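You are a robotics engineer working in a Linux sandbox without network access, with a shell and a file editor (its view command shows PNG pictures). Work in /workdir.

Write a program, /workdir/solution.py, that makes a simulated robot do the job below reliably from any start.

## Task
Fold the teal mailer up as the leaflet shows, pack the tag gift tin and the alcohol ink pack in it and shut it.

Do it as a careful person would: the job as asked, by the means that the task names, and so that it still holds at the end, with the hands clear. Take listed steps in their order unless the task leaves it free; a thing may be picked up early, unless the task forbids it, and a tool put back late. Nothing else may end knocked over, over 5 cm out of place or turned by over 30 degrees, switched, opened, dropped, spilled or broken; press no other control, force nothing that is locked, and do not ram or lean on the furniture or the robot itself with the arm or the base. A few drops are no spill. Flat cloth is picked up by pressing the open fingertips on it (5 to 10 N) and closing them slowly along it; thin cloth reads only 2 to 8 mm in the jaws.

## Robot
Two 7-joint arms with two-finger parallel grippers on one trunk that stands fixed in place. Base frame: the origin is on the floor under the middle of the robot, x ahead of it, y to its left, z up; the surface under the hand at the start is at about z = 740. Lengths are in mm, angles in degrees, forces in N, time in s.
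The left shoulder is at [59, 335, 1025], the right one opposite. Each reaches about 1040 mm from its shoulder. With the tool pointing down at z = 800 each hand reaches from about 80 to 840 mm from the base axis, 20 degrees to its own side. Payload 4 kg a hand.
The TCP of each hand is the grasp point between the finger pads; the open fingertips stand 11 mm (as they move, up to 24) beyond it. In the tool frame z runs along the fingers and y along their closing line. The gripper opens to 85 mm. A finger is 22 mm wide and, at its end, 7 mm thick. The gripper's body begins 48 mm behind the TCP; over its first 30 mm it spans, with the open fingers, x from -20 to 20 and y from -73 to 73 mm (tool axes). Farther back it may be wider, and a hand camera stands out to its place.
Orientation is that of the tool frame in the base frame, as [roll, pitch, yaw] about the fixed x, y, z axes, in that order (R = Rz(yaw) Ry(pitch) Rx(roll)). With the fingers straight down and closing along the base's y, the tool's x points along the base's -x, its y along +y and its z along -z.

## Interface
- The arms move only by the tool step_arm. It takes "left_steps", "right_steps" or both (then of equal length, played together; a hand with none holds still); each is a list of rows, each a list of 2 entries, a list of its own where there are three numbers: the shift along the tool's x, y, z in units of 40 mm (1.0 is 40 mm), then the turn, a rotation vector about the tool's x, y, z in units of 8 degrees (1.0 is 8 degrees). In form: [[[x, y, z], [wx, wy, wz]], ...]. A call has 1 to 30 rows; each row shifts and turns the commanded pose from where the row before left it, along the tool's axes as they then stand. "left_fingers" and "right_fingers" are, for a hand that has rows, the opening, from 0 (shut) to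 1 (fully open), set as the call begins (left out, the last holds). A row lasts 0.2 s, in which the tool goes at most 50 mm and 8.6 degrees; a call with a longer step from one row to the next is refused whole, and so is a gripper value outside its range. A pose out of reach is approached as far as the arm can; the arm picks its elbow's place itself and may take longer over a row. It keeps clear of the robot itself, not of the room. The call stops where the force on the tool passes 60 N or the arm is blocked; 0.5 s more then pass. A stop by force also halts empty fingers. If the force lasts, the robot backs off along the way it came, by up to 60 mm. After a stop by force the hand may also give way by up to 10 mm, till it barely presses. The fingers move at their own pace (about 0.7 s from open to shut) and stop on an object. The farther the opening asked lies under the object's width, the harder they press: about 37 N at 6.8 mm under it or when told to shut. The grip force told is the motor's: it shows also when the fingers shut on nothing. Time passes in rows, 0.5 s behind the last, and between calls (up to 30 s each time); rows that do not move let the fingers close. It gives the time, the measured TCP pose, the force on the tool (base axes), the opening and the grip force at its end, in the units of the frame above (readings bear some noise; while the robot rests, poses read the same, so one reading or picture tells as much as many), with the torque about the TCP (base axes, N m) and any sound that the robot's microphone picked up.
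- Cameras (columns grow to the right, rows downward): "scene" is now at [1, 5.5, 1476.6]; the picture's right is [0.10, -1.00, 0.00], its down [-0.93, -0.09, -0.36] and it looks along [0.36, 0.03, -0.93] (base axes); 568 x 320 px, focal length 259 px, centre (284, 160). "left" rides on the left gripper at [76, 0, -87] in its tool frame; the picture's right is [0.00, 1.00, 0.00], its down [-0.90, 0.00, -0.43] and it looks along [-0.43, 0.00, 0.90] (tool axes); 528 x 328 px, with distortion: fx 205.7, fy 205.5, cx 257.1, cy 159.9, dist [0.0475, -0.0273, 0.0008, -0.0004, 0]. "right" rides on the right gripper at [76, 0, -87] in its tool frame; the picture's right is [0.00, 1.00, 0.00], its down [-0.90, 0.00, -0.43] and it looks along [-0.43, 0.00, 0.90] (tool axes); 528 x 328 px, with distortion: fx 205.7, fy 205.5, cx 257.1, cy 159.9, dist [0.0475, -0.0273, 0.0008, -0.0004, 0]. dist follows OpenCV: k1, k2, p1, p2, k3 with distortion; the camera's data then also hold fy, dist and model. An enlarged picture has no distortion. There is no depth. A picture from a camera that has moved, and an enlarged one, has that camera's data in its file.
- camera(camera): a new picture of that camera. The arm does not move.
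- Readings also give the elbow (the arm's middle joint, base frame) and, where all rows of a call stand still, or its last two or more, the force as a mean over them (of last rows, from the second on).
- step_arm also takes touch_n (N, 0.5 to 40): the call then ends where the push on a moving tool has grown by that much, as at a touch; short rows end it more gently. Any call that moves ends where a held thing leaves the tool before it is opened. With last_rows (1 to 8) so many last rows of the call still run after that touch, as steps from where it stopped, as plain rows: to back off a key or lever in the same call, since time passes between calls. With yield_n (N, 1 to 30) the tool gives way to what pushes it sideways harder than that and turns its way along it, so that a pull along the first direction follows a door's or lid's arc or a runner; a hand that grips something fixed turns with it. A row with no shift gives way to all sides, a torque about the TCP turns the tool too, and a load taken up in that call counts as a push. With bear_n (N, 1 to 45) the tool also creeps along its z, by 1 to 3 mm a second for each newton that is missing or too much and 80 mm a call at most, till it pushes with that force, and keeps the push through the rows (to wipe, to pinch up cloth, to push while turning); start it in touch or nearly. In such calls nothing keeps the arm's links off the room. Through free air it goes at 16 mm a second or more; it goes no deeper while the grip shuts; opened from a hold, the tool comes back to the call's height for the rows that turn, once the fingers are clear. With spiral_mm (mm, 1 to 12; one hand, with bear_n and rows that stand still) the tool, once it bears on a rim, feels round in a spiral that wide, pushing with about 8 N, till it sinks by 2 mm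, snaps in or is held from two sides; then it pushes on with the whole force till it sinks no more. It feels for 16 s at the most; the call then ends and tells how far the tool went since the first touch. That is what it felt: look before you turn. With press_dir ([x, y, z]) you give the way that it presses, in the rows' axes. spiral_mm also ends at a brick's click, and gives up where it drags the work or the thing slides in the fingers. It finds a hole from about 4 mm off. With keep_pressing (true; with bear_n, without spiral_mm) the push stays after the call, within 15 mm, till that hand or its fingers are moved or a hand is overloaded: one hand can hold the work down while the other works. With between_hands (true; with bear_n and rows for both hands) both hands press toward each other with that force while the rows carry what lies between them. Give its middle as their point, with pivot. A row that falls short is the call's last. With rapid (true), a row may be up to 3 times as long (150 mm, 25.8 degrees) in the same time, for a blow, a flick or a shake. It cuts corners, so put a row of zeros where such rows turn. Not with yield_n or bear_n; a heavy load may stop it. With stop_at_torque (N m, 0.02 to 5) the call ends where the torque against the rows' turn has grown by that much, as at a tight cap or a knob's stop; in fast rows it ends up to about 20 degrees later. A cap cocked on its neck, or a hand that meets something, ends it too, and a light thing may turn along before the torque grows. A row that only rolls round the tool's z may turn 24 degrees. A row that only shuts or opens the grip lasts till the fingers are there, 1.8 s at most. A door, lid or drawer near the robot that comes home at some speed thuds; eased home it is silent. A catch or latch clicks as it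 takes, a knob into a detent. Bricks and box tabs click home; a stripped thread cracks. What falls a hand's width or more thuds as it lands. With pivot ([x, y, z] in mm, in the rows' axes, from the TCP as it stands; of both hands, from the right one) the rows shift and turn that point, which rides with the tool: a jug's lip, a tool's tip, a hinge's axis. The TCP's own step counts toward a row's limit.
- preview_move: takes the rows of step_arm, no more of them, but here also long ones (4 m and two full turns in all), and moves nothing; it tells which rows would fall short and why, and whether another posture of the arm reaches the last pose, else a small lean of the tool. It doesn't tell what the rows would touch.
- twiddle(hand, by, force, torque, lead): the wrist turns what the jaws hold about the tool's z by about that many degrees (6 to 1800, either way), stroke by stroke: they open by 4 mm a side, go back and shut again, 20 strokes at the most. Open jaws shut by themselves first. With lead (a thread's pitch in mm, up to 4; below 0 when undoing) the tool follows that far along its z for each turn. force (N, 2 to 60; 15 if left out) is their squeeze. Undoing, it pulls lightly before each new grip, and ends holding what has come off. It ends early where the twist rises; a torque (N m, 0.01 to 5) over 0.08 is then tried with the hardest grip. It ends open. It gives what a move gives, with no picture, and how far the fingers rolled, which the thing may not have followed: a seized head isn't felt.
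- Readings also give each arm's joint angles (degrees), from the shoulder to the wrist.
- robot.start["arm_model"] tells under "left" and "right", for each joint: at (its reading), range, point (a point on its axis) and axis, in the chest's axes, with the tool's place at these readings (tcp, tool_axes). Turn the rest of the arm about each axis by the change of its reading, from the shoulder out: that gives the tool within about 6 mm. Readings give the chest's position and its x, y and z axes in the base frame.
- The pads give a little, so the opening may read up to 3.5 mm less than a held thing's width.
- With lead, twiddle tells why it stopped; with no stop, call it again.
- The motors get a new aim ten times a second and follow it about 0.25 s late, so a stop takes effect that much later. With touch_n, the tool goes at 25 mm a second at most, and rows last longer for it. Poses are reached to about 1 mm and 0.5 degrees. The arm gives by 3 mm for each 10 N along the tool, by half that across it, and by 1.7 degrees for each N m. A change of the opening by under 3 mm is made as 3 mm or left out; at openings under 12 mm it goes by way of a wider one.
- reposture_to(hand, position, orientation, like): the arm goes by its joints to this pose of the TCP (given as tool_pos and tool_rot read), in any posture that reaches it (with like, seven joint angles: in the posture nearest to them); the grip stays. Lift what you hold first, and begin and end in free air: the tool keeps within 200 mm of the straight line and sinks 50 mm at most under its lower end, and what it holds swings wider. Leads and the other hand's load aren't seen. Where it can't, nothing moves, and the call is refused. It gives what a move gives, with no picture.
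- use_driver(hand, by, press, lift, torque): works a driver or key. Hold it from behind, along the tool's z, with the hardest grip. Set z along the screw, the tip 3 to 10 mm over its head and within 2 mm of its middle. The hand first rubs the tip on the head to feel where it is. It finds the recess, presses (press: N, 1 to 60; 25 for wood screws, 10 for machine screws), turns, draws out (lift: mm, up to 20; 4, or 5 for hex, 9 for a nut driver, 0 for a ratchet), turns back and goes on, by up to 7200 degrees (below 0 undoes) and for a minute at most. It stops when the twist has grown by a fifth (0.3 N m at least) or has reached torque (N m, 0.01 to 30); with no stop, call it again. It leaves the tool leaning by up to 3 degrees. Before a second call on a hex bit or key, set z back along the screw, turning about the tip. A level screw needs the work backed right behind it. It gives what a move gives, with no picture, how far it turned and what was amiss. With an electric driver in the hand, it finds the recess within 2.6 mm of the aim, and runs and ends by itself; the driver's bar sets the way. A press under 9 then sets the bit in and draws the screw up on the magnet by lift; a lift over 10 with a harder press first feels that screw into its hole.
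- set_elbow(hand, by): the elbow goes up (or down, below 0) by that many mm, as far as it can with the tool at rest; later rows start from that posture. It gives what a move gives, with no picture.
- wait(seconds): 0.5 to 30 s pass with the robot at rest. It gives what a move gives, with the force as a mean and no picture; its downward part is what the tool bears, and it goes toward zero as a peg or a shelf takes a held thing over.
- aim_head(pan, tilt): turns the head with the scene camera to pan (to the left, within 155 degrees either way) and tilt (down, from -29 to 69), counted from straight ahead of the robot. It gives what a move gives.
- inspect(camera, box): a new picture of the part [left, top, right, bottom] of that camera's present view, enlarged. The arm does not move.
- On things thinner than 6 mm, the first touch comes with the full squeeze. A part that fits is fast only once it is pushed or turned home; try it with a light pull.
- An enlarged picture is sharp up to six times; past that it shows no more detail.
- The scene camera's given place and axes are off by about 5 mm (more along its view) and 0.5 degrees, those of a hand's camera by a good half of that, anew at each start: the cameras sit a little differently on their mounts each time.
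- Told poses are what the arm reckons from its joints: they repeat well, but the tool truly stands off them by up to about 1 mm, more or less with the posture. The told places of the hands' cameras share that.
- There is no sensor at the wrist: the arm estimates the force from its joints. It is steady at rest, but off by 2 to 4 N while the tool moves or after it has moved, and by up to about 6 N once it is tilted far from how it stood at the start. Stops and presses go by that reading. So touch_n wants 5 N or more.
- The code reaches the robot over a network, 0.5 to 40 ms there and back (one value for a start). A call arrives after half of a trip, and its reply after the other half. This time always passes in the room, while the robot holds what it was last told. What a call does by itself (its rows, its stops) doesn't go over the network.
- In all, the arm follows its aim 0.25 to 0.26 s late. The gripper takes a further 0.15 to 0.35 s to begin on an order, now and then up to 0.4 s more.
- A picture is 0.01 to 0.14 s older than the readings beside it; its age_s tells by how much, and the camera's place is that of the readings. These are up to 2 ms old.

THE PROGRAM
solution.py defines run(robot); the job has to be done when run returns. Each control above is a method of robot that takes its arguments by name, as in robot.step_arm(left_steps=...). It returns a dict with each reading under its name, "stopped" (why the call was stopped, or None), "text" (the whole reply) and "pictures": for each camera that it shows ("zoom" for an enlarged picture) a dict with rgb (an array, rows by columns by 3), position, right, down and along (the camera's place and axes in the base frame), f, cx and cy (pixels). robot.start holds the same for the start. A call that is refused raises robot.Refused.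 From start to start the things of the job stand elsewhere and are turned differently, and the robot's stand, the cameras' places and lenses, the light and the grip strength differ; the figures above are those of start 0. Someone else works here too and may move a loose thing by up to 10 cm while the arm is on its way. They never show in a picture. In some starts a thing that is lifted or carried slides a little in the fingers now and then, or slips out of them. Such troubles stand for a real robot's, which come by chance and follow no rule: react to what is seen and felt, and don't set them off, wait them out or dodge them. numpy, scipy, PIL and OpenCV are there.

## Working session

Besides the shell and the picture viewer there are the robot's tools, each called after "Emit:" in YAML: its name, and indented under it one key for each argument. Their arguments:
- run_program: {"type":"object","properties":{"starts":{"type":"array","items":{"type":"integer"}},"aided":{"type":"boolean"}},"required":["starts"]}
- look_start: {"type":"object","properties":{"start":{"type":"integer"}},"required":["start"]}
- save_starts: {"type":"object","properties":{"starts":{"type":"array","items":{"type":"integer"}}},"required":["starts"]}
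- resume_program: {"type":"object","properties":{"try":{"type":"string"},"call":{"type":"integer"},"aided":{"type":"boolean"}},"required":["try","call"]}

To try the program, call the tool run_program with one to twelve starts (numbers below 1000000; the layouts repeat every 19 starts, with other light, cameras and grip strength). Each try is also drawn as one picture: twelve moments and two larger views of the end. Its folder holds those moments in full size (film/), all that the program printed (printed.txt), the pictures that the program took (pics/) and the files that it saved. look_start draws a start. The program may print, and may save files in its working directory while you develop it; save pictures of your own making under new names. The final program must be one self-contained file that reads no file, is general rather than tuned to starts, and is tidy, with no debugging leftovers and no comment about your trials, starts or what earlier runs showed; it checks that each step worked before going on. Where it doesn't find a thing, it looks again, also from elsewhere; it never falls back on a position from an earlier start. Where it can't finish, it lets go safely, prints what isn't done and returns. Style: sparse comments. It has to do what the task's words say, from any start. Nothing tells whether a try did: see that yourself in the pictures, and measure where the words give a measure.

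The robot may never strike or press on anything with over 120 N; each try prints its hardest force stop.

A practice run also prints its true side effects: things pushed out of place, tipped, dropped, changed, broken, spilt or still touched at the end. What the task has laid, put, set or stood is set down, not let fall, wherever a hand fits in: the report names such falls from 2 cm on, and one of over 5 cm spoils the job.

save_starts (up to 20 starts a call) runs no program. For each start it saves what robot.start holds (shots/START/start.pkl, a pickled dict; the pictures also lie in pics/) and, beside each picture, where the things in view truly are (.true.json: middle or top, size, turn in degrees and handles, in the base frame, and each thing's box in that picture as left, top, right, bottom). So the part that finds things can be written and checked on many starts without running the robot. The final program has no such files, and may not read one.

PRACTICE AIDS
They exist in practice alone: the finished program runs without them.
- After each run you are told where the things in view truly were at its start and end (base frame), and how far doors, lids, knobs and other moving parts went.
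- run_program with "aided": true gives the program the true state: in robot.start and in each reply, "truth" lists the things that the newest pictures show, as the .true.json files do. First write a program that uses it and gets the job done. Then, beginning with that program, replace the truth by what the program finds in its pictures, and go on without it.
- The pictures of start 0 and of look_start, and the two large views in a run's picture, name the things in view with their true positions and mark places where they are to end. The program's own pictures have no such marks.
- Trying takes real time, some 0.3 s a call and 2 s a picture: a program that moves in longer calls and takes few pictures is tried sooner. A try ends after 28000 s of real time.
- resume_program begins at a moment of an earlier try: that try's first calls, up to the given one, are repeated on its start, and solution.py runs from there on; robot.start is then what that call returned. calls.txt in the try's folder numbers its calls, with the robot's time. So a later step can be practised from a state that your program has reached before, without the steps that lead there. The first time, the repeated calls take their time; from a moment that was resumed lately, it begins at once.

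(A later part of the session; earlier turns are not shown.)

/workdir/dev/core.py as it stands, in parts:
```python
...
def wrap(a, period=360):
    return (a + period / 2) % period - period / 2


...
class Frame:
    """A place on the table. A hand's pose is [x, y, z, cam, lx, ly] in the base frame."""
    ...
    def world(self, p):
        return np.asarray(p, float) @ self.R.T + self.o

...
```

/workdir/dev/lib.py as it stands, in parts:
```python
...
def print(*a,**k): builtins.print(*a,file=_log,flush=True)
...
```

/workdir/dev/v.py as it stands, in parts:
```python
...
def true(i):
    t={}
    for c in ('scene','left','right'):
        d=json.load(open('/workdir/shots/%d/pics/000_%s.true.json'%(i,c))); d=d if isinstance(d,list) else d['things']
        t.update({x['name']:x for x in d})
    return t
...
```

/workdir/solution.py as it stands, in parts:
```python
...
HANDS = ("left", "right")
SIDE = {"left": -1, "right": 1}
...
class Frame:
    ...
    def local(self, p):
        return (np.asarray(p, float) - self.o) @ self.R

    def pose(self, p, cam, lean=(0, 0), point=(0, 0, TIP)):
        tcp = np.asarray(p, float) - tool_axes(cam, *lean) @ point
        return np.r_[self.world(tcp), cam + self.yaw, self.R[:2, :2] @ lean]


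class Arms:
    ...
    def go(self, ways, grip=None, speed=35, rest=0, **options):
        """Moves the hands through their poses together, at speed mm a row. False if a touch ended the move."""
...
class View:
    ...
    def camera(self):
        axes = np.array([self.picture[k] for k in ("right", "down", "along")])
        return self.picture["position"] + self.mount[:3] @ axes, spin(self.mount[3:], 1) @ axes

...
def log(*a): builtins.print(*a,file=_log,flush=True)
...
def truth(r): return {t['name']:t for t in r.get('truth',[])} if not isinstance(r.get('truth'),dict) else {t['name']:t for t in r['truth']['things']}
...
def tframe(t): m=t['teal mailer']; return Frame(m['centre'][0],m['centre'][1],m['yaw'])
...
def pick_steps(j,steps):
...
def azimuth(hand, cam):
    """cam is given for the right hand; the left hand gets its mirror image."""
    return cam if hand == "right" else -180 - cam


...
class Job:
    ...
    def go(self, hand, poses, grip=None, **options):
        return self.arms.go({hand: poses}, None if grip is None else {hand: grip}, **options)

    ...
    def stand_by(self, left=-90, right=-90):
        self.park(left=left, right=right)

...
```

Emit:
run_program:
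  starts: [6,13,17]
  aided: true

```text
start 6: the program ran to its end; ended at 144 s after 142 calls; force stops 0; side effects: none; picture: runs/064_start6/film.png
truly, at the start (base frame, mm): teal mailer middle [455.0, 28.0, 741.0], turned 154.0 degrees; tag gift tin middle [332.0, 317.0, 748.0], turned 175.0 degrees; teal mailer inside top [453.0, 24.0, 743.0], turned 154.0 degrees; alcohol ink pack middle [437.0, -321.0, 754.0], turned 22.0 degrees; teal mailer left lid wing middle [471.0, -181.0, 741.0], turned to 0.0 degrees (shut 90.0, open 0.0); teal mailer left back ear middle [518.0, -104.0, 741.0], turned to 0.0 degrees (shut 90.0, open 0.0); teal mailer lid middle [374.0, -134.0, 741.0], turned to -0.0 degrees (shut 90.0, open 0.0); teal mailer left outer wall middle [569.0, -29.0, 741.0], turned to -0.0 degrees (shut 90.0, open 0.0); teal mailer left wall top middle [603.0, -46.0, 741.0], turned to 0.0 degrees (shut 90.0, open 0.0); teal mailer back wall middle [414.0, -54.0, 741.0], turned to -0.0 degrees (shut 90.0, open 0.0); teal mailer left inner wall middle [637.0, -62.0, 741.0], turned to 0.0 degrees (shut 90.0, open 0.0); teal mailer right front ear middle [392.0, 160.0, 741.0], turned to -0.0 degrees (shut 90.0, open 0.0); teal mailer tuck flap middle [336.0, -210.0, 741.0], turned to -0.0 degrees (shut 90.0, open 0.0); teal mailer front wall middle [495.0, 109.0, 741.0], turned to 0.0 degrees (shut 90.0, open 0.0); teal mailer right outer wall middle [340.0, 85.0, 741.0], turned to -0.0 degrees (shut 90.0, open 0.0); teal mailer right wall top middle [306.0, 102.0, 741.0], turned to 0.0 degrees (shut 90.0, open 0.0)
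truly, at the end (base frame, mm): teal mailer middle [376.0, 2.0, 741.0], turned -92.0 degrees; tag gift tin middle [331.0, 336.0, 748.0], turned 180.0 degrees; teal mailer inside top [380.0, 2.0, 743.0], turned -92.0 degrees; alcohol ink pack middle [440.0, -339.0, 754.0], turned 0.0 degrees; teal mailer right outer wall middle [371.0, -126.0, 742.0], turned to 0.0 degrees (shut 90.0, open 0.0); teal mailer left outer wall middle [380.0, 130.0, 742.0], turned to 0.0 degrees (shut 90.0, open 0.0); teal mailer right wall top middle [370.0, -164.0, 742.0], turned to 0.1 degrees (shut 90.0, open 0.0); teal mailer left wall top middle [382.0, 168.0, 742.0], turned to 0.0 degrees (shut 90.0, open 0.0); teal mailer right back ear middle [461.0, -116.0, 742.0], turned to 0.4 degrees (shut 90.0, open 0.0); teal mailer left front ear middle [290.0, 120.0, 742.0], turned to 0.3 degrees (shut 90.0, open 0.0); teal mailer right front ear middle [282.0, -110.0, 742.0], turned to 0.3 degrees (shut 90.0, open 0.0); teal mailer left back ear middle [469.0, 114.0, 742.0], turned to 0.5 degrees (shut 90.0, open 0.0); teal mailer right inner wall middle [368.0, -201.0, 742.0], turned to 0.1 degrees (shut 90.0, open 0.0); teal mailer left inner wall middle [383.0, 205.0, 742.0], turned to 0.0 degrees (shut 90.0, open 0.0); teal mailer front wall middle [285.0, 5.0, 742.0], turned to 0.1 degrees (shut 90.0, open 0.0); teal mailer back wall middle [467.0, -1.0, 741.0], turned to -0.0 degrees (shut 90.0, open 0.0)
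truly, parts that move: teal mailer left lid wing turns from 90 (shut) to 0 (open) degrees: 0 at the start, 0 to 0.3 on the way, 0.3 at the end; teal mailer left back ear turns from 90 (shut) to 0 (open) degrees: 0 at the start, 0 to 0.5 on the way, 0.5 at the end; teal mailer lid turns from 90 (shut) to 0 (open) degrees: -0 at the start, -0 to -0 on the way, 0 at the end; teal mailer left outer wall turns from 90 (shut) to 0 (open) degrees: -0 at the start, -0 to -0 on the way, 0 at the end; teal mailer left wall top turns from 90 (shut) to 0 (open) degrees: 0 at the start, 0 to 0 on the way, 0 at the end; teal mailer back wall turns from 90 (shut) to 0 (open) degrees: -0 at the start, -0 to -0 on the way, -0 at the end; teal mailer left inner wall turns from 90 (shut) to 0 (open) degrees: 0 at the start, 0 to 0 on the way, 0 at the end; teal mailer right front ear turns from 90 (shut) to 0 (open) degrees: -0 at the start, -0 to 0.3 on the way, 0.3 at the end
Not done: turning the blank (the blank does not come into place).

start 13: the program ran to its end; ended at 61 s after 69 calls; force stops 0; side effects: none; picture: runs/064_start13/film.png
truly, at the start (base frame, mm): teal mailer middle [523.0, 114.0, 741.0], turned -58.0 degrees; tag gift tin middle [503.0, 381.0, 748.0], turned -147.0 degrees; teal mailer inside top [527.0, 116.0, 743.0], turned -58.0 degrees; alcohol ink pack middle [549.0, -365.0, 754.0], turned 62.0 degrees; teal mailer right front ear middle [509.0, -32.0, 741.0], turned to -0.0 degrees (shut 90.0, open 0.0); teal mailer left inner wall middle [415.0, 285.0, 741.0], turned to 0.0 degrees (shut 90.0, open 0.0); teal mailer left wall top middle [434.0, 254.0, 741.0], turned to 0.0 degrees (shut 90.0, open 0.0); teal mailer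 left outer wall middle [455.0, 222.0, 741.0], turned to -0.0 degrees (shut 90.0, open 0.0); teal mailer left back ear middle [537.0, 259.0, 741.0], turned to 0.0 degrees (shut 90.0, open 0.0); teal mailer front wall middle [447.0, 65.0, 741.0], turned to 0.0 degrees (shut 90.0, open 0.0); teal mailer left front ear middle [386.0, 163.0, 741.0], turned to -0.0 degrees (shut 90.0, open 0.0); teal mailer right wall top middle [612.0, -27.0, 741.0], turned to 0.0 degrees (shut 90.0, open 0.0); teal mailer right outer wall middle [592.0, 5.0, 741.0], turned to -0.0 degrees (shut 90.0, open 0.0); teal mailer right inner wall middle [632.0, -58.0, 741.0], turned to 0.0 degrees (shut 90.0, open 0.0); teal mailer left lid wing middle [618.0, 301.0, 741.0], turned to 0.0 degrees (shut 90.0, open 0.0); teal mailer back wall middle [600.0, 162.0, 741.0], turned to -0.0 degrees (shut 90.0, open 0.0)
truly, at the end (base frame, mm): teal mailer middle [424.0, -1.0, 742.0], turned -88.0 degrees; tag gift tin middle [503.0, 381.0, 748.0], turned -147.0 degrees; teal mailer inside top [428.0, -1.0, 743.0], turned -88.0 degrees; alcohol ink pack middle [549.0, -365.0, 754.0], turned 62.0 degrees; teal mailer left outer wall middle [419.0, 127.0, 741.0], turned to -0.0 degrees (shut 90.0, open 0.0); teal mailer right outer wall middle [429.0, -129.0, 741.0], turned to 0.0 degrees (shut 90.0, open 0.0); teal mailer left wall top middle [417.0, 165.0, 742.0], turned to 0.1 degrees (shut 90.0, open 0.0); teal mailer right wall top middle [431.0, -167.0, 742.0], turned to 0.0 degrees (shut 90.0, open 0.0); teal mailer right front ear middle [339.0, -119.0, 742.0], turned to 0.3 degrees (shut 90.0, open 0.0); teal mailer left back ear middle [509.0, 118.0, 742.0], turned to 0.2 degrees (shut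 90.0, open 0.0); teal mailer left front ear middle [330.0, 111.0, 742.0], turned to 0.4 degrees (shut 90.0, open 0.0); teal mailer right back ear middle [518.0, -112.0, 742.0], turned to 0.3 degrees (shut 90.0, open 0.0); teal mailer left inner wall middle [416.0, 202.0, 742.0], turned to 0.0 degrees (shut 90.0, open 0.0); teal mailer right inner wall middle [432.0, -204.0, 742.0], turned to 0.0 degrees (shut 90.0, open 0.0); teal mailer front wall middle [334.0, -4.0, 742.0], turned to 0.1 degrees (shut 90.0, open 0.0); teal mailer back wall middle [515.0, 3.0, 742.0], turned to 0.0 degrees (shut 90.0, open 0.0)
truly, parts that move: teal mailer right front ear turns from 90 (shut) to 0 (open) degrees: -0 at the start, -0 to 0.4 on the way, 0.3 at the end; teal mailer left inner wall turns from 90 (shut) to 0 (open) degrees: 0 at the start, 0 to 0 on the way, 0 at the end; teal mailer left wall top turns from 90 (shut) to 0 (open) degrees: 0 at the start, 0 to 0.1 on the way, 0.1 at the end; teal mailer left outer wall turns from 90 (shut) to 0 (open) degrees: -0 at the start, -0 to 0.1 on the way, -0 at the end; teal mailer left back ear turns from 90 (shut) to 0 (open) degrees: 0 at the start, 0 to 0.2 on the way, 0.2 at the end; teal mailer front wall turns from 90 (shut) to 0 (open) degrees: 0 at the start, 0 to 0.1 on the way, 0.1 at the end; teal mailer left front ear turns from 90 (shut) to 0 (open) degrees: -0 at the start, -0 to 0.4 on the way, 0.4 at the end; teal mailer right wall top turns from 90 (shut) to 0 (open) degrees: 0 at the start, 0 to 0 on the way, 0 at the end

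start 17: the program ran to its end; ended at 99 s after 97 calls; force stops 0; side effects: none; picture: runs/064_start17/film.png
truly, at the start (base frame, mm): teal mailer middle [477.0, -61.0, 741.0], turned -166.0 degrees; tag gift tin middle [439.0, 183.0, 748.0], turned 88.0 degrees; teal mailer inside top [478.0, -65.0, 743.0], turned -166.0 degrees; alcohol ink pack middle [472.0, -430.0, 754.0], turned 8.0 degrees; teal mailer lid middle [520.0, -236.0, 741.0], turned to -0.0 degrees (shut 90.0, open 0.0); teal mailer front wall middle [455.0, 27.0, 741.0], turned to 0.0 degrees (shut 90.0, open 0.0); teal mailer right lid wing middle [416.0, -262.0, 741.0], turned to 0.0 degrees (shut 90.0, open 0.0); teal mailer tuck flap middle [541.0, -320.0, 741.0], turned to -0.0 degrees (shut 90.0, open 0.0); teal mailer back wall middle [499.0, -150.0, 741.0], turned to -0.0 degrees (shut 90.0, open 0.0); teal mailer left front ear middle [567.0, 53.0, 741.0], turned to -0.0 degrees (shut 90.0, open 0.0); teal mailer right back ear middle [387.0, -176.0, 741.0], turned to 0.0 degrees (shut 90.0, open 0.0); teal mailer right front ear middle [344.0, -2.0, 741.0], turned to -0.0 degrees (shut 90.0, open 0.0); teal mailer left lid wing middle [625.0, -210.0, 741.0], turned to 0.0 degrees (shut 90.0, open 0.0); teal mailer left back ear middle [610.0, -121.0, 741.0], turned to 0.0 degrees (shut 90.0, open 0.0); teal mailer right outer wall middle [353.0, -92.0, 741.0], turned to -0.0 degrees (shut 90.0, open 0.0); mailer leaflet middle [778.0, -193.0, 873.0], turned -108.0 degrees
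truly, at the end (base frame, mm): teal mailer middle [336.0, 0.0, 741.0], turned -91.0 degrees; tag gift tin middle [443.0, 340.0, 748.0], turned 0.0 degrees; teal mailer inside top [340.0, 0.0, 743.0], turned -91.0 degrees; alcohol ink pack middle [472.0, -430.0, 754.0], turned 8.0 degrees; teal mailer right outer wall middle [332.0, -128.0, 742.0], turned to 0.0 degrees (shut 90.0, open 0.0); teal mailer left outer wall middle [339.0, 128.0, 742.0], turned to 0.0 degrees (shut 90.0, open 0.0); teal mailer right wall top middle [331.0, -166.0, 742.0], turned to 0.1 degrees (shut 90.0, open 0.0); teal mailer left wall top middle [340.0, 166.0, 742.0], turned to 0.0 degrees (shut 90.0, open 0.0); teal mailer right back ear middle [422.0, -117.0, 742.0], turned to 0.5 degrees (shut 90.0, open 0.0); teal mailer left front ear middle [249.0, 118.0, 742.0], turned to 0.9 degrees (shut 90.0, open 0.0); teal mailer right front ear middle [243.0, -113.0, 742.0], turned to 0.5 degrees (shut 90.0, open 0.0); teal mailer left back ear middle [428.0, 113.0, 742.0], turned to 0.7 degrees (shut 90.0, open 0.0); teal mailer right inner wall middle [330.0, -203.0, 742.0], turned to 0.1 degrees (shut 90.0, open 0.0); teal mailer left inner wall middle [341.0, 203.0, 742.0], turned to 0.0 degrees (shut 90.0, open 0.0); teal mailer front wall middle [245.0, 3.0, 742.0], turned to 0.1 degrees (shut 90.0, open 0.0); teal mailer back wall middle [427.0, -2.0, 742.0], turned to 0.0 degrees (shut 90.0, open 0.0)
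truly, parts that move: teal mailer lid turns from 90 (shut) to 0 (open) degrees: -0 at the start, -0 to -0 on the way, 0 at the end; teal mailer front wall turns from 90 (shut) to 0 (open) degrees: 0 at the start, -0.3 to 0.1 on the way, 0.1 at the end; teal mailer right lid wing turns from 90 (shut) to 0 (open) degrees: 0 at the start, 0 to 0.3 on the way, 0.3 at the end; teal mailer tuck flap turns from 90 (shut) to 0 (open) degrees: -0 at the start, -0 to -0 on the way, -0 at the end; teal mailer back wall turns from 90 (shut) to 0 (open) degrees: -0 at the start, -0 to 0.1 on the way, 0 at the end; teal mailer left front ear turns from 90 (shut) to 0 (open) degrees: -0 at the start, -0 to 1 on the way, 0.9 at the end; teal mailer right back ear turns from 90 (shut) to 0 (open) degrees: 0 at the start, 0 to 0.5 on the way, 0.5 at the end; teal mailer right front ear turns from 90 (shut) to 0 (open) degrees: -0 at the start, -0 to 0.5 on the way, 0.5 at the end
```

```bash
cd /workdir; dev/lg - 'V[0-9]|touch|J |dragged|STUCK|TEXT|NEAR|== '
```

```text
#### 064_start13
== finding the blank t=0.0
 V1 t=8 q0.97 (522 114 -57.5) err -1 0 0.5
== clearing the table t=8.2
 V2 t=11 q0.97 (522 114 -57.6) err -1 0 0.4
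== turning the blank t=11.3
 V3 t=16 q0.95 (522 114 -57.5) err -1 0 0.5
touch t=21.1 | l e[0.4 -0.4 2.4] F[-0.1 0.2 6.8] w0.0 j50,130 | r e[-0.1 0.1 2.4] F[0.3 -1. 4.5] w0.0 j47,130
dragged t=23.8 | l e[0.4 0.4 2.3] F[-1.9 2.5 7.8] w0.0 j42,106 | r e[0.2 0.1 2.4] F[-1.3 2. 4.7] w0.0 j30,132
 J left [-5 55 -52 106 54 42 106] el [398 367 1273]
 J right [6 45 -28 108 26 30 132] el [354 -306 1325]
 V4 t=26 q0.95 (483 36 -54.2) err -1 1 -0.2
touch t=29.1 | l e[1.3 0.3 2.2] F[0.3 1. 7.2] w0.0 j42,107 | r e[0.9 0.1 2.3] F[1.5 -1.3 6.5] w0.0 j39,138
dragged t=31.9 | l e[1.9 -3.6 1.8] F[1.9 -2.6 6.3] w0.0 j42,109 | r e[2.6 -0.6 2.1] F[3.7 0.7 6.2] w0.0 j22,125
 J left [-1 55 -53 106 56 42 109] el [403 344 1268]
 J right [6 40 -25 118 23 22 125] el [329 -307 1348]
 V5 t=34 q0.96 (448 -21 -58.4) err -1 1 -0.4
touch t=37.2 | l e[0.7 0.2 2.] F[-1.7 0.7 6.9] w0.0 j36,85 | r e[0.2 -0.7 2.3] F[0.6 -0.4 4.8] w0.0 j35,151
dragged t=39.8 | l e[2.7 0.9 2.1] F[2.5 1.8 6.9] w0.0 j43,123 | r e[0.4 0.2 2.1] F[1.7 1.6 7.4] w0.0 j20,113
 J left [-7 56 -55 108 58 43 123] el [401 381 1266]
 J right [18 39 -19 118 16 20 113] el [313 -255 1353]
 V6 t=42 q0.13 (423 -6 -84.1) err -13 4 -9.1
 V7 t=42 q0.96 (435 -9 -75.4) err -1 1 -0.4
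touch t=45.8 | l e[-0.2 0.5 2.] F[-0.9 0.4 7.4] w0.0 j36,96 | r e[0.8 -0.5 2.] F[0.4 -0.5 4.6] w0.0 j29,143
dragged t=47.3 | l e[1.4 2.6 2.] F[1.4 3.4 6.1] w0.0 j39,113 | r e[1.1 0.3 2.1] F[1.4 2.4 5.5] w0.0 j22,125
 J left [-5 53 -51 110 55 39 113] el [390 368 1283]
 J right [15 40 -20 116 17 22 125] el [321 -265 1349]
 V8 t=49 q0.96 (428 -1 -84.4) err -1 1 0.6
touch t=52.3 | l e[0.5 -0.1 2.1] F[-1.5 -0.6 6.4] w0.0 j36,101 | r e[0.8 0.5 1.8] F[-0.2 -0.9 5.8] w0.0 j27,138
dragged t=53.2 | l e[0.9 0.4 2.1] F[0. 1.1 6.9] w0.0 j37,107 | r e[0.6 2. 2.5] F[0. 3.2 4.1] w0.0 j23,132
 J left [-4 51 -49 112 54 37 107] el [384 361 1291]
 J right [14 41 -21 114 17 23 132] el [327 -272 1345]
 V9 t=55 q0.96 (425 -0 -86.6) err -1 1 0.4
touch t=58.5 | l e[0.7 0. 2.2] F[0.5 -0. 6.4] w0.0 j36,103 | r e[0.9 0.7 2.2] F[-0.1 0.3 4.9] w0.0 j26,137
dragged t=59.2 | l e[0.5 0.2 2.2] F[0.8 -0.2 4.8] w0.0 j36,106 | r e[1.1 2. 2.5] F[1.3 1.2 4.2] w0.0 j24,133
 J left [-4 51 -48 112 53 36 106] el [381 358 1295]
 J right [13 41 -21 114 17 24 133] el [328 -273 1344]
 V10 t=61 q0.96 (423 -0 -87.6) err -1 1 0.4
== end t=61.0
#### 064_start17
== finding the blank t=0.0
 J right [-41 32 -78 97 32 77 138] el [214 -480 1386]
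 J right [-5 14 -17 99 4 68 77] el [156 -344 1434]
 V1 t=12 q0.97 (477 -61 -166.0) err 0 -0 -0.0
== clearing the table t=12.1
 V2 t=15 q0.96 (477 -61 -166.0) err 0 -0 0.0
== turning the blank t=35.7
 V3 t=40 q0.98 (477 -62 -166.0) err 0 -1 -0.0
touch t=44.2 | l e[0.6 0.8 2.3] F[0. -0.7 4.7] w0.0 j44,115 | r e[0.2 -0.5 1.8] F[-0.7 2.7 5.] w0.0 j32,148
dragged t=46.9 | l e[1.4 -0.2 -0.] F[0.3 -0.4 1.2] w0.0 j25,108 | r e[0.2 0.1 1.7] F[-2.7 4.8 7.1] w0.0 j22,129
 J left [-1 43 -39 122 48 25 108] el [346 344 1333]
 J right [22 40 -19 116 16 22 129] el [312 -236 1349]
 V4 t=49 q0.97 (423 -3 -167.0) err 0 -0 -0.0
touch t=52.2 | l e[1.3 0.2 2.] F[-1.2 1. 4.] w0.0 j37,116 | r e[0.6 -0.6 1.5] F[-1. 2.3 4.9] w0.0 j24,135
dragged t=55.0 | l e[0.3 -0.3 2.1] F[-3.5 -0.1 5.4] w0.0 j12,94 | r e[2.2 -1.5 1.5] F[-0.1 1.6 7.3] w0.0 j20,126
 J left [2 36 -30 136 54 12 94] el [306 326 1366]
 J right [31 39 -18 118 17 20 126] el [291 -200 1352]
 V5 t=57 q0.96 (369 50 -163.7) err -0 -1 0.3
touch t=60.6 | l e[1. 0.1 2.1] F[2.3 -1.6 5.7] w0.0 j36,129 | r e[0.6 0.2 1.7] F[0.5 1.4 4.] w0.0 j18,105
dragged t=63.3 | l e[-0.1 -0. 2.1] F[-1. -1.6 5.9] w0.0 j4,62 | r e[1.2 -1.2 1.5] F[2. 1.6 5.2] w0.0 j19,137
 J left [26 33 -18 140 54 4 62] el [266 238 1380]
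 J right [22 39 -25 121 29 19 137] el [307 -235 1352]
 V6 t=65 q0.07 (311 46 -127.1) err -27 0 19.9
 V7 t=65 q0.97 (338 45 -147.1) err 0 -1 -0.1
touch t=70.3 | l e[0.5 0.8 2.2] F[0.6 -0.2 7.2] w0.0 j34,124 | r e[-0.2 -0. 1.9] F[1.1 2.8 5.6] w0.0 j15,90
dragged t=73.1 | l e[-0.2 0.4 2.] F[-4. 0.1 6.6] w0.0 j7,49 | r e[0.6 0.6 1.9] F[2.4 1.1 5.6] w0.0 j19,131
 J left [29 34 -20 138 59 7 49] el [265 223 1377]
 J right [15 40 -30 124 40 19 131] el [318 -266 1351]
 V8 t=75 q0.06 (304 17 -105.2) err -1 -3 16.8
 V9 t=75 q0.98 (306 19 -122.0) err 1 -1 -0.0
touch t=79.8 | l e[0.8 0.1 2.1] F[-1.1 -0.6 7.3] w0.0 j28,103 | r e[0.7 0. 1.8] F[0.8 2.1 4.2] w0.0 j9,86
dragged t=82.6 | l e[1.5 -2.8 2.] F[3. -2. 1.3] w0.0 j17,58 | r e[1.6 -0.8 2.2] F[0.4 0.7 4.7] w0.0 j22,124
 J left [16 38 -34 132 61 17 58] el [310 263 1357]
 J right [9 41 -34 124 44 22 124] el [329 -292 1346]
 V10 t=84 q0.23 (316 5 -99.7) err -3 1 3.3
 V11 t=84 q0.97 (320 4 -103.1) err 1 -0 -0.1
touch t=88.5 | l e[0. -0.2 2.] F[-0.3 0.1 5.8] w0.0 j28,89 | r e[0.7 -0.9 1.6] F[1.3 1. 4.6] w0.0 j13,94
dragged t=90.8 | l e[1. -2.1 2.1] F[-0.7 -3.3 6.4] w0.0 j27,74 | r e[1.6 -0.4 1.7] F[3.6 -3.3 7.2] w0.0 j21,114
 J left [4 45 -46 128 64 27 74] el [352 320 1328]
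 J right [10 40 -32 124 42 21 114] el [328 -291 1347]
 V12 t=92 q0.95 (338 2 -94.2) err 0 -1 -0.2
touch t=95.9 | l e[0.1 0.5 2.1] F[-0.1 -0.8 5.6] w0.0 j31,86 | r e[0.8 -0.8 1.7] F[1.3 2.3 4.] w0.0 j17,103
dragged t=96.7 | l e[-0.1 1.5 2.] F[-0.6 2.2 4.4] w0.0 j29,78 | r e[0.9 -1.2 1.7] F[0.9 -0.9 6.3] w0.0 j18,108
 J left [1 46 -48 127 66 29 78] el [359 330 1321]
 J right [12 39 -30 126 41 18 108] el [319 -281 1353]
 V13 t=98 q0.97 (336 -0 -91.4) err 0 -0 -0.4
== end t=98.4
#### 064_start6
== finding the blank t=0.0
 V1 t=8 q0.97 (455 26 -206.5) err 0 -2 -0.5
== clearing the table t=8.2
 V2 t=11 q0.96 (455 27 -206.5) err 0 -1 -0.5
== turning the blank t=51.1
 V3 t=55 q0.96 (455 27 -206.5) err 0 -1 -0.5
touch t=59.4 | l e[-0.2 -0.1 2.1] F[1.3 0.6 2.1] w0.0 j35,157 | r e[0.4 -0.3 2.1] F[0.8 0.9 5.4] w0.0 j27,113
dragged t=62.1 | l e[-1.4 -2.3 2.3] F[-2.2 -0.5 2.6] w0.0 j13,120 | r e[1.2 -0.5 2.3] F[2. 2. 6.1] w0.0 j32,138
 J left [9 35 -18 130 15 13 120] el [300 299 1369]
 J right [17 47 -30 104 30 32 138] el [353 -246 1315]
 V4 t=64 q0.09 (396 68 -169.4) err -41 4 27.6 LOW=-7/0
 V5 t=64 q0.96 (436 63 -197.3) err -1 -1 -0.3 LOW=-0/0
touch t=68.8 | l e[-0.5 -0.2 2.1] F[0.9 -1.2 2.2] w0.0 j37,159 | r e[-0.1 -0.9 2.3] F[0.3 0.5 4.] w0.0 j26,96
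dragged t=71.7 | l e[-0.7 -1.2 2.1] F[-1.4 -2.8 4.5] w0.0 j9,100 | r e[0.9 -0.4 1.9] F[1.4 1.8 6.4] w0.0 j32,140
 J left [17 34 -17 135 19 9 100] el [284 267 1375]
 J right [14 47 -35 108 38 32 140] el [358 -265 1314]
 V6 t=74 q0.08 (359 54 -151.3) err -59 -12 33.7
 V7 t=74 q0.97 (418 65 -185.1) err -0 -1 -0.1
touch t=78.9 | l e[-0.1 -0.4 2.2] F[2. -0.6 2.7] w0.0 j34,157 | r e[0.1 -0.5 1.9] F[1.2 0.6 5.6] w0.0 j26,90
dragged t=81.9 | l e[-0.9 -1.5 2.2] F[-0.7 -3.1 3.2] w0.0 j9,99 | r e[0.9 -1. 2.1] F[3.7 -0.2 5.8] w0.0 j31,136
 J left [20 34 -16 135 18 9 99] el [280 256 1376]
 J right [11 47 -38 110 41 31 136] el [360 -277 1315]
 V8 t=84 q0.08 (347 40 -139.8) err -59 -20 34.2
 V9 t=84 q0.97 (406 58 -174.0) err -0 -2 0.0
touch t=88.9 | l e[0.2 -0.5 2.1] F[1.9 -0.9 2.3] w0.0 j33,157 | r e[0. -0.1 2.2] F[1.3 0.5 4.4] w0.0 j24,85
dragged t=91.7 | l e[-0.8 -1.7 2.3] F[-3.3 -1.4 2.9] w0.0 j8,98 | r e[0.8 -1. 1.9] F[3.4 -1. 6.7] w0.0 j31,133
 J left [24 33 -15 135 15 8 98] el [271 240 1377]
 J right [9 47 -40 113 46 31 133] el [362 -291 1315]
 V10 t=93 q0.07 (341 24 -127.3) err -52 -26 31.7
 V11 t=93 q0.98 (392 48 -159.2) err -1 -2 -0.2
touch t=98.3 | l e[-1.6 -1.1 2.2] F[1.1 -0.6 2.9] w0.0 j30,155 | r e[-0.2 -0.1 2.1] F[-0.4 1. 4.5] w0.0 j23,83
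dragged t=101.0 | l e[-1.7 -0.9 2.2] F[-2.8 -1.3 4.6] w0.0 j8,104 | r e[1.1 -0.5 2.] F[3.2 -0.1 6.5] w0.0 j30,128
 J left [26 34 -14 134 11 8 104] el [270 234 1377]
 J right [7 46 -41 115 48 30 128] el [361 -301 1318]
 V12 t=103 q0.08 (341 29 -120.0) err -37 -8 22.0
 V13 t=103 q0.98 (378 35 -141.8) err 0 -2 0.2
touch t=107.8 | l e[-1.3 -0.2 2.4] F[-1.2 -1. 3.6] w0.0 j26,155 | r e[0.2 0.5 2.2] F[-0.4 0.6 3.9] w0.0 j21,81
dragged t=110.5 | l e[-1. -0.1 2.2] F[3.3 -0.5 1.9] w0.0 j9,108 | r e[1. -0.2 1.9] F[2.5 -2.2 4.9] w0.0 j29,126
 J left [30 34 -12 133 5 9 108] el [264 219 1376]
 J right [4 46 -42 118 50 29 126] el [357 -314 1322]
 V14 t=112 q0.07 (338 18 -102.1) err -17 -1 16.9
 V15 t=112 q0.97 (355 17 -119.1) err 0 -2 -0.1
touch t=117.1 | l e[-1.4 0.8 2.4] F[-2. -0.5 0.9] w0.0 j19,156 | r e[0.4 0.4 2.1] F[0.5 -1. 2.5] w0.0 j18,84
dragged t=120.0 | l e[-1.4 -0.8 2.] F[0.2 -3.4 2.6] w0.0 j15,123 | r e[0.8 0.3 2.1] F[2.3 -2.3 3.1] w0.0 j30,124
 J left [25 36 -13 126 3 15 123] el [284 230 1367]
 J right [1 46 -42 116 48 30 124] el [362 -332 1318]
 V16 t=122 q0.07 (366 5 -91.2) err -1 -5 16.8
 V17 t=122 q0.98 (368 9 -108.0) err 1 -1 0.0
touch t=126.2 | l e[-1.1 0.7 2.1] F[-1.4 -1.6 1.] w0.0 j19,152 | r e[0.3 0.1 2.2] F[1.4 0.1 3.6] w0.0 j20,93
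dragged t=128.9 | l e[-0.6 -0.1 2.4] F[-0.8 -4.3 5.2] w0.0 j17,139 | r e[0.7 -0.4 2.] F[0.2 -2.5 3.4] w0.0 j30,116
 J left [25 36 -10 123 -3 17 139] el [287 229 1365]
 J right [2 46 -41 117 48 30 116] el [359 -328 1321]
 V18 t=131 q0.95 (372 5 -99.3) err 0 -2 -0.3
touch t=134.2 | l e[-0.7 1. 2.3] F[-2.2 -1.3 2.8] w0.0 j18,154 | r e[0.5 0.2 2.] F[1.4 0.2 3.3] w0.0 j23,99
dragged t=136.6 | l e[-1. -0.1 2.2] F[0.4 -3.7 8.4] w0.0 j18,147 | r e[1. 0.2 2.2] F[0.8 -2.1 3.] w0.0 j28,112
 J left [25 36 -9 122 -5 18 147] el [288 229 1363]
 J right [3 45 -40 118 47 28 112] el [353 -323 1327]
 V19 t=138 q0.91 (375 2 -93.4) err -0 -1 -0.4
touch t=141.6 | l e[-0.7 1. 2.5] F[-0.4 -0.6 1.4] w0.0 j19,151 | r e[0.8 0.4 2.2] F[1.2 -0.6 2.4] w0.0 j25,103
dragged t=142.3 | l e[-0.4 1.4 2.3] F[1.1 0.3 3.6] w0.0 j18,149 | r e[0.7 -0.1 2.2] F[1.5 -1.2 2.3] w0.0 j26,108
 J left [25 37 -9 121 -3 18 149] el [290 230 1363]
 J right [4 44 -38 120 46 26 108] el [348 -316 1332]
STUCK the blank does not come into place
Not done: turning the blank (the blank does not come into place).
```

```bash
cd /workdir; cat > dev/exp.py <<'E'
def exp(job):
    self = job
    def T():
        for c in ('scene', 'left', 'right'):
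            t = truth(self.robot.camera(camera=c))
            if 'teal mailer' in t: return tframe(t)
    def push(tag, place, way, cam, dz, speed, d=45):
        B = self.box = T()
        def poses(p, z): return {h: B.pose((SIDE[h] * p[0], p[1], z[h]), azimuth(h, cam)) for h in HANDS}
        def move(*st, **o): self.arms.go({h: [s[h] for s in st] for h in HANDS}, dict.fromkeys(HANDS, 0), **o)
        start = (place[0] + 25, place[1] + (8 if place[1] > 100 else 0))
        move(*(poses(start, dict.fromkeys(HANDS, z)) for z in (60, 6)))
        z = dict.fromkeys(HANDS, -2)
        move(poses(start, z), speed=4)
        z = {h: z[h] + self.lag(h)[2] + dz for h in HANDS}
        move(poses(start, z), poses(place, z), speed=8)
        move(poses((place[0], place[1] + way * d), z), speed=speed)
        lag = [self.lag(h) for h in HANDS]
        move(poses((place[0], place[1] + way * d), dict.fromkeys(HANDS, 60)))
        log(tag, 'dz', dz, 'speed', speed, 'moved', B.local(T().o)[:2], 'of', way * d, *lag)
    self.stand_by(0, -180)
    push('y ear', (120.5, 129.5), -1, -180, -0.7, 18)
    push('y wing', (120.5, 129.5), 1, -180, -0.7, 18)
    push('y ear', (120.5, 129.5), -1, -180, 0.6, 18)
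    push('y wing', (120.5, 129.5), 1, -180, 0.6, 18)
    push('y ear', (120.5, 129.5), -1, -180, -0.7, 6)
    push('y wall', (158, -66), 1, -180, -0.7, 18)
    push('y wall', (158, 66), -1, -180, -2.8, 18)
    push('y wing', (120.5, 129.5), 1, -180, -2.8, 18)
    self.stand_by()
    push('x wall', (152, 70), -1, -90, -0.7, 18)
    push('x wall', (152, -70), 1, -90, -2.8, 18)
    push('x ear', (127, 133), -1, -90, -0.7, 18)
    push('x wing', (127, 133), 1, -90, -0.7, 18)
    push('x ear', (127, 133), -1, -90, -2.8, 18)
    push('x wing', (127, 133), 1, -90, -2.8, 18)
def run(robot):
    job = Job(robot); pick_steps(job, [('end', 0)]); exp(job)
E
dev/mk 064_start13 end end; cat dev/exp.py >> solution.py
```

```text
064_start13 t 61.0 call [['66', '61.0', 's', 'step_arm']]
```

Emit:
resume_program:
  try: "064_start13"
  call: 66
  aided: true

```text
start 13: the program ran to its end; ended at 165 s after 103 calls; force stops 0; side effects: none; picture: runs/065_start13/film.png
truly, at the start (base frame, mm): teal mailer middle [523.0, 114.0, 741.0], turned -58.0 degrees; tag gift tin middle [503.0, 381.0, 748.0], turned -147.0 degrees; teal mailer inside top [527.0, 116.0, 743.0], turned -58.0 degrees; alcohol ink pack middle [549.0, -365.0, 754.0], turned 62.0 degrees; teal mailer right front ear middle [509.0, -32.0, 741.0], turned to -0.0 degrees (shut 90.0, open 0.0); teal mailer left inner wall middle [415.0, 285.0, 741.0], turned to 0.0 degrees (shut 90.0, open 0.0); teal mailer left wall top middle [434.0, 254.0, 741.0], turned to 0.0 degrees (shut 90.0, open 0.0); teal mailer left outer wall middle [455.0, 222.0, 741.0], turned to -0.0 degrees (shut 90.0, open 0.0); teal mailer left back ear middle [537.0, 259.0, 741.0], turned to 0.0 degrees (shut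 90.0, open 0.0); teal mailer front wall middle [447.0, 65.0, 741.0], turned to 0.0 degrees (shut 90.0, open 0.0); teal mailer left front ear middle [386.0, 163.0, 741.0], turned to -0.0 degrees (shut 90.0, open 0.0); teal mailer right wall top middle [612.0, -27.0, 741.0], turned to 0.0 degrees (shut 90.0, open 0.0); teal mailer right outer wall middle [592.0, 5.0, 741.0], turned to -0.0 degrees (shut 90.0, open 0.0); teal mailer right inner wall middle [632.0, -58.0, 741.0], turned to 0.0 degrees (shut 90.0, open 0.0); teal mailer left lid wing middle [618.0, 301.0, 741.0], turned to 0.0 degrees (shut 90.0, open 0.0); teal mailer back wall middle [600.0, 162.0, 741.0], turned to -0.0 degrees (shut 90.0, open 0.0)
truly, at the end (base frame, mm): teal mailer middle [402.0, -10.0, 742.0], turned -86.0 degrees; tag gift tin middle [503.0, 381.0, 748.0], turned -147.0 degrees; teal mailer inside top [406.0, -10.0, 743.0], turned -86.0 degrees; alcohol ink pack middle [549.0, -365.0, 754.0], turned 62.0 degrees; teal mailer left lid wing middle [574.0, 111.0, 742.0], turned to -0.0 degrees (shut 90.0, open 0.0); teal mailer left back ear middle [483.0, 112.0, 742.0], turned to 0.0 degrees (shut 90.0, open 0.0); teal mailer right lid wing middle [590.0, -103.0, 742.0], turned to 0.0 degrees (shut 90.0, open 0.0); teal mailer right back ear middle [500.0, -118.0, 742.0], turned to 0.0 degrees (shut 90.0, open 0.0); teal mailer lid middle [582.0, 4.0, 742.0], turned to 0.0 degrees (shut 90.0, open 0.0); teal mailer back wall middle [493.0, -3.0, 742.0], turned to -0.0 degrees (shut 90.0, open 0.0); teal mailer left outer wall middle [392.0, 118.0, 742.0], turned to -0.0 degrees (shut 90.0, open 0.0); teal mailer right outer wall middle [412.0, -138.0, 742.0], turned to -0.0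 degrees (shut 90.0, open 0.0); teal mailer left wall top middle [389.0, 155.0, 742.0], turned to 0.1 degrees (shut 90.0, open 0.0); teal mailer right wall top middle [415.0, -175.0, 742.0], turned to 0.1 degrees (shut 90.0, open 0.0); teal mailer left inner wall middle [387.0, 193.0, 742.0], turned to 0.0 degrees (shut 90.0, open 0.0); teal mailer right inner wall middle [418.0, -212.0, 742.0], turned to 0.0 degrees (shut 90.0, open 0.0)
truly, parts that move: teal mailer right front ear turns from 90 (shut) to 0 (open) degrees: -0 at the start, -0 to 0.4 on the way, 0.3 at the end; teal mailer left inner wall turns from 90 (shut) to 0 (open) degrees: 0 at the start, 0 to 0 on the way, 0 at the end; teal mailer left wall top turns from 90 (shut) to 0 (open) degrees: 0 at the start, 0 to 0.1 on the way, 0.1 at the end; teal mailer left outer wall turns from 90 (shut) to 0 (open) degrees: -0 at the start, -0 to 0.1 on the way, -0 at the end; teal mailer left back ear turns from 90 (shut) to 0 (open) degrees: 0 at the start, 0 to 0.2 on the way, 0 at the end; teal mailer front wall turns from 90 (shut) to 0 (open) degrees: 0 at the start, 0 to 0.1 on the way, 0.1 at the end; teal mailer left front ear turns from 90 (shut) to 0 (open) degrees: -0 at the start, -0 to 0.4 on the way, 0.4 at the end; teal mailer right wall top turns from 90 (shut) to 0 (open) degrees: 0 at the start, 0 to 0.2 on the way, 0.1 at the end
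```

```bash
cd /workdir; dev/lg - 
```

```text
#### 065_start13
 J left [-42 32 -77 97 31 77 141] el [214 480 1386]
 reposture 3.9 s
 J left [-4 13 -15 99 4 68 77] el [155 341 1435]
y ear dz -0.7 speed 18 moved [-0.6 -45.] of -45 [0.1 0.1 0.7] [0.5 -0.7 1.1]
y wing dz -0.7 speed 18 moved [-1.6 39.1] of 45 [-0.4 -0.1 0.7] [-0.1 0. 3.4]
y ear dz 0.6 speed 18 moved [0.6 -21.] of -45 [0.6 0.7 2.5] [1. 0.2 2.6]
y wing dz 0.6 speed 18 moved [-2.8 14.1] of 45 [0.6 0.3 2.4] [1.1 -0.4 2.2]
y ear dz -0.7 speed 6 moved [5. -39.] of -45 [-0.4 -0.1 0.8] [0.4 1.3 3.5]
y wall dz -0.7 speed 18 moved [-0.7 44.1] of 45 [0.3 -0.1 0.7] [1.7 -0.7 1.1]
y wall dz -2.8 speed 18 moved [-0.3 -44.] of -45 [0.9 2.2 2.7] [1.7 1.6 2.8]
y wing dz -2.8 speed 18 moved [0.1 41.] of 45 [1.1 -1.3 2.5] [1.5 -0.8 2.7]
x wall dz -0.7 speed 18 moved [0.7 -44.1] of -45 [-0.3 0.1 0.7] [1.6 0.1 2.4]
x wall dz -2.8 speed 18 moved [0.4 45.] of 45 [0.3 -0.8 2.6] [1.7 0.7 2.6]
x ear dz -0.7 speed 18 moved [12.4 -30.7] of -45 [-0.1 -0. 1.3] [1.9 0.3 3.]
x wing dz -0.7 speed 18 moved [-1. 21.4] of 45 [0.1 -0. 3.1] [2. -0.4 3.7]
x ear dz -2.8 speed 18 moved [1.2 -43.3] of -45 [0.9 2.1 2.7] [1.4 0. 2.7]
x wing dz -2.8 speed 18 moved [-1.5 40.3] of 45 [0.3 0.1 2.7] [1.5 -0.1 2.7]
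```

```bash
cd /workdir; dev/lg 060 | cut -c1-260 | head -50; python3 - <<'E'
exec(open('dev/v.py').read())
for i in range(19):
    t=true(i); m=t['teal mailer']; F=Frame(*m['centre'][:2],m['yaw']); h=F.world((0,67,0))
    far=[np.linalg.norm(F.world((s*120,130,0))[:2]-(59,-335*s)) for s in (-1,1)]
    L=t.get('mailer leaflet')
    print(i,m['centre'][:2],'askew',round(wrap(m['yaw']+90)),'hub',h[:2].round(),'far',np.round(far), 'leaf',L and (L['centre'][:2],L['yaw']))
E
```

```text
#### 060_start21
== collect()
#### 060_start32
== collect()
 reposture 17.6 s
 J left [-4 13 -16 109 5 58 165] el [153 342 1435]
 TEXT t=29.8 right hand out of reach, approached as far as the arm can: row 13 (row 13: joint 4 at its end (1 is at the shoulder); short by 13.0 mm and 1.0 degrees)
ABORT
0 [399.0, 45.0] askew 17 hub [463.  65.] far [451. 584.] leaf None
1 [476.0, -12.0] askew -45 hub [523. -59.] far [691. 449.] leaf None
2 [346.0, -35.0] askew 1 hub [413. -34.] far [483. 457.] leaf None
3 [394.0, 47.0] askew -30 hub [452.  14.] far [565. 442.] leaf None
4 [493.0, -87.0] askew 60 hub [526. -29.] far [467. 674.] leaf None
5 [501.0, 32.0] askew -3 hub [568.  28.] far [609. 615.] leaf None
6 [455.0, 28.0] askew -116 hub [426. -32.] far [653. 378.] leaf None
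7 [414.0, -1.0] askew -45 hub [461. -48.] far [633. 395.] leaf None
8 [404.0, 59.0] askew 35 hub [459.  97.] far [396. 639.] leaf None
9 [510.0, 47.0] askew 39 hub [562.  89.] far [490. 729.] leaf None
10 [390.0, 22.0] askew 10 hub [456.  34.] far [471. 546.] leaf None
11 [475.0, 105.0] askew 29 hub [534. 137.] far [476. 710.] leaf None
12 [391.0, 36.0] askew -28 hub [450.   5.] far [564. 441.] leaf ([792.0, 3.0], -79.0)
13 [523.0, 114.0] askew 32 hub [580. 150.] far [513. 762.] leaf None
14 [501.0, -71.0] askew -79 hub [ 514. -137.] far [776. 367.] leaf None
15 [580.0, 77.0] askew -120 hub [546.  19.] far [706. 503.] leaf None
16 [515.0, 68.0] askew -45 hub [562.  21.] far [690. 515.] leaf None
17 [477.0, -61.0] askew -76 hub [ 493. -126.] far [751. 354.] leaf ([778.0, -193.0], -108.0)
18 [422.0, -121.0] askew 22 hub [484. -96.] far [529. 550.] leaf None
```

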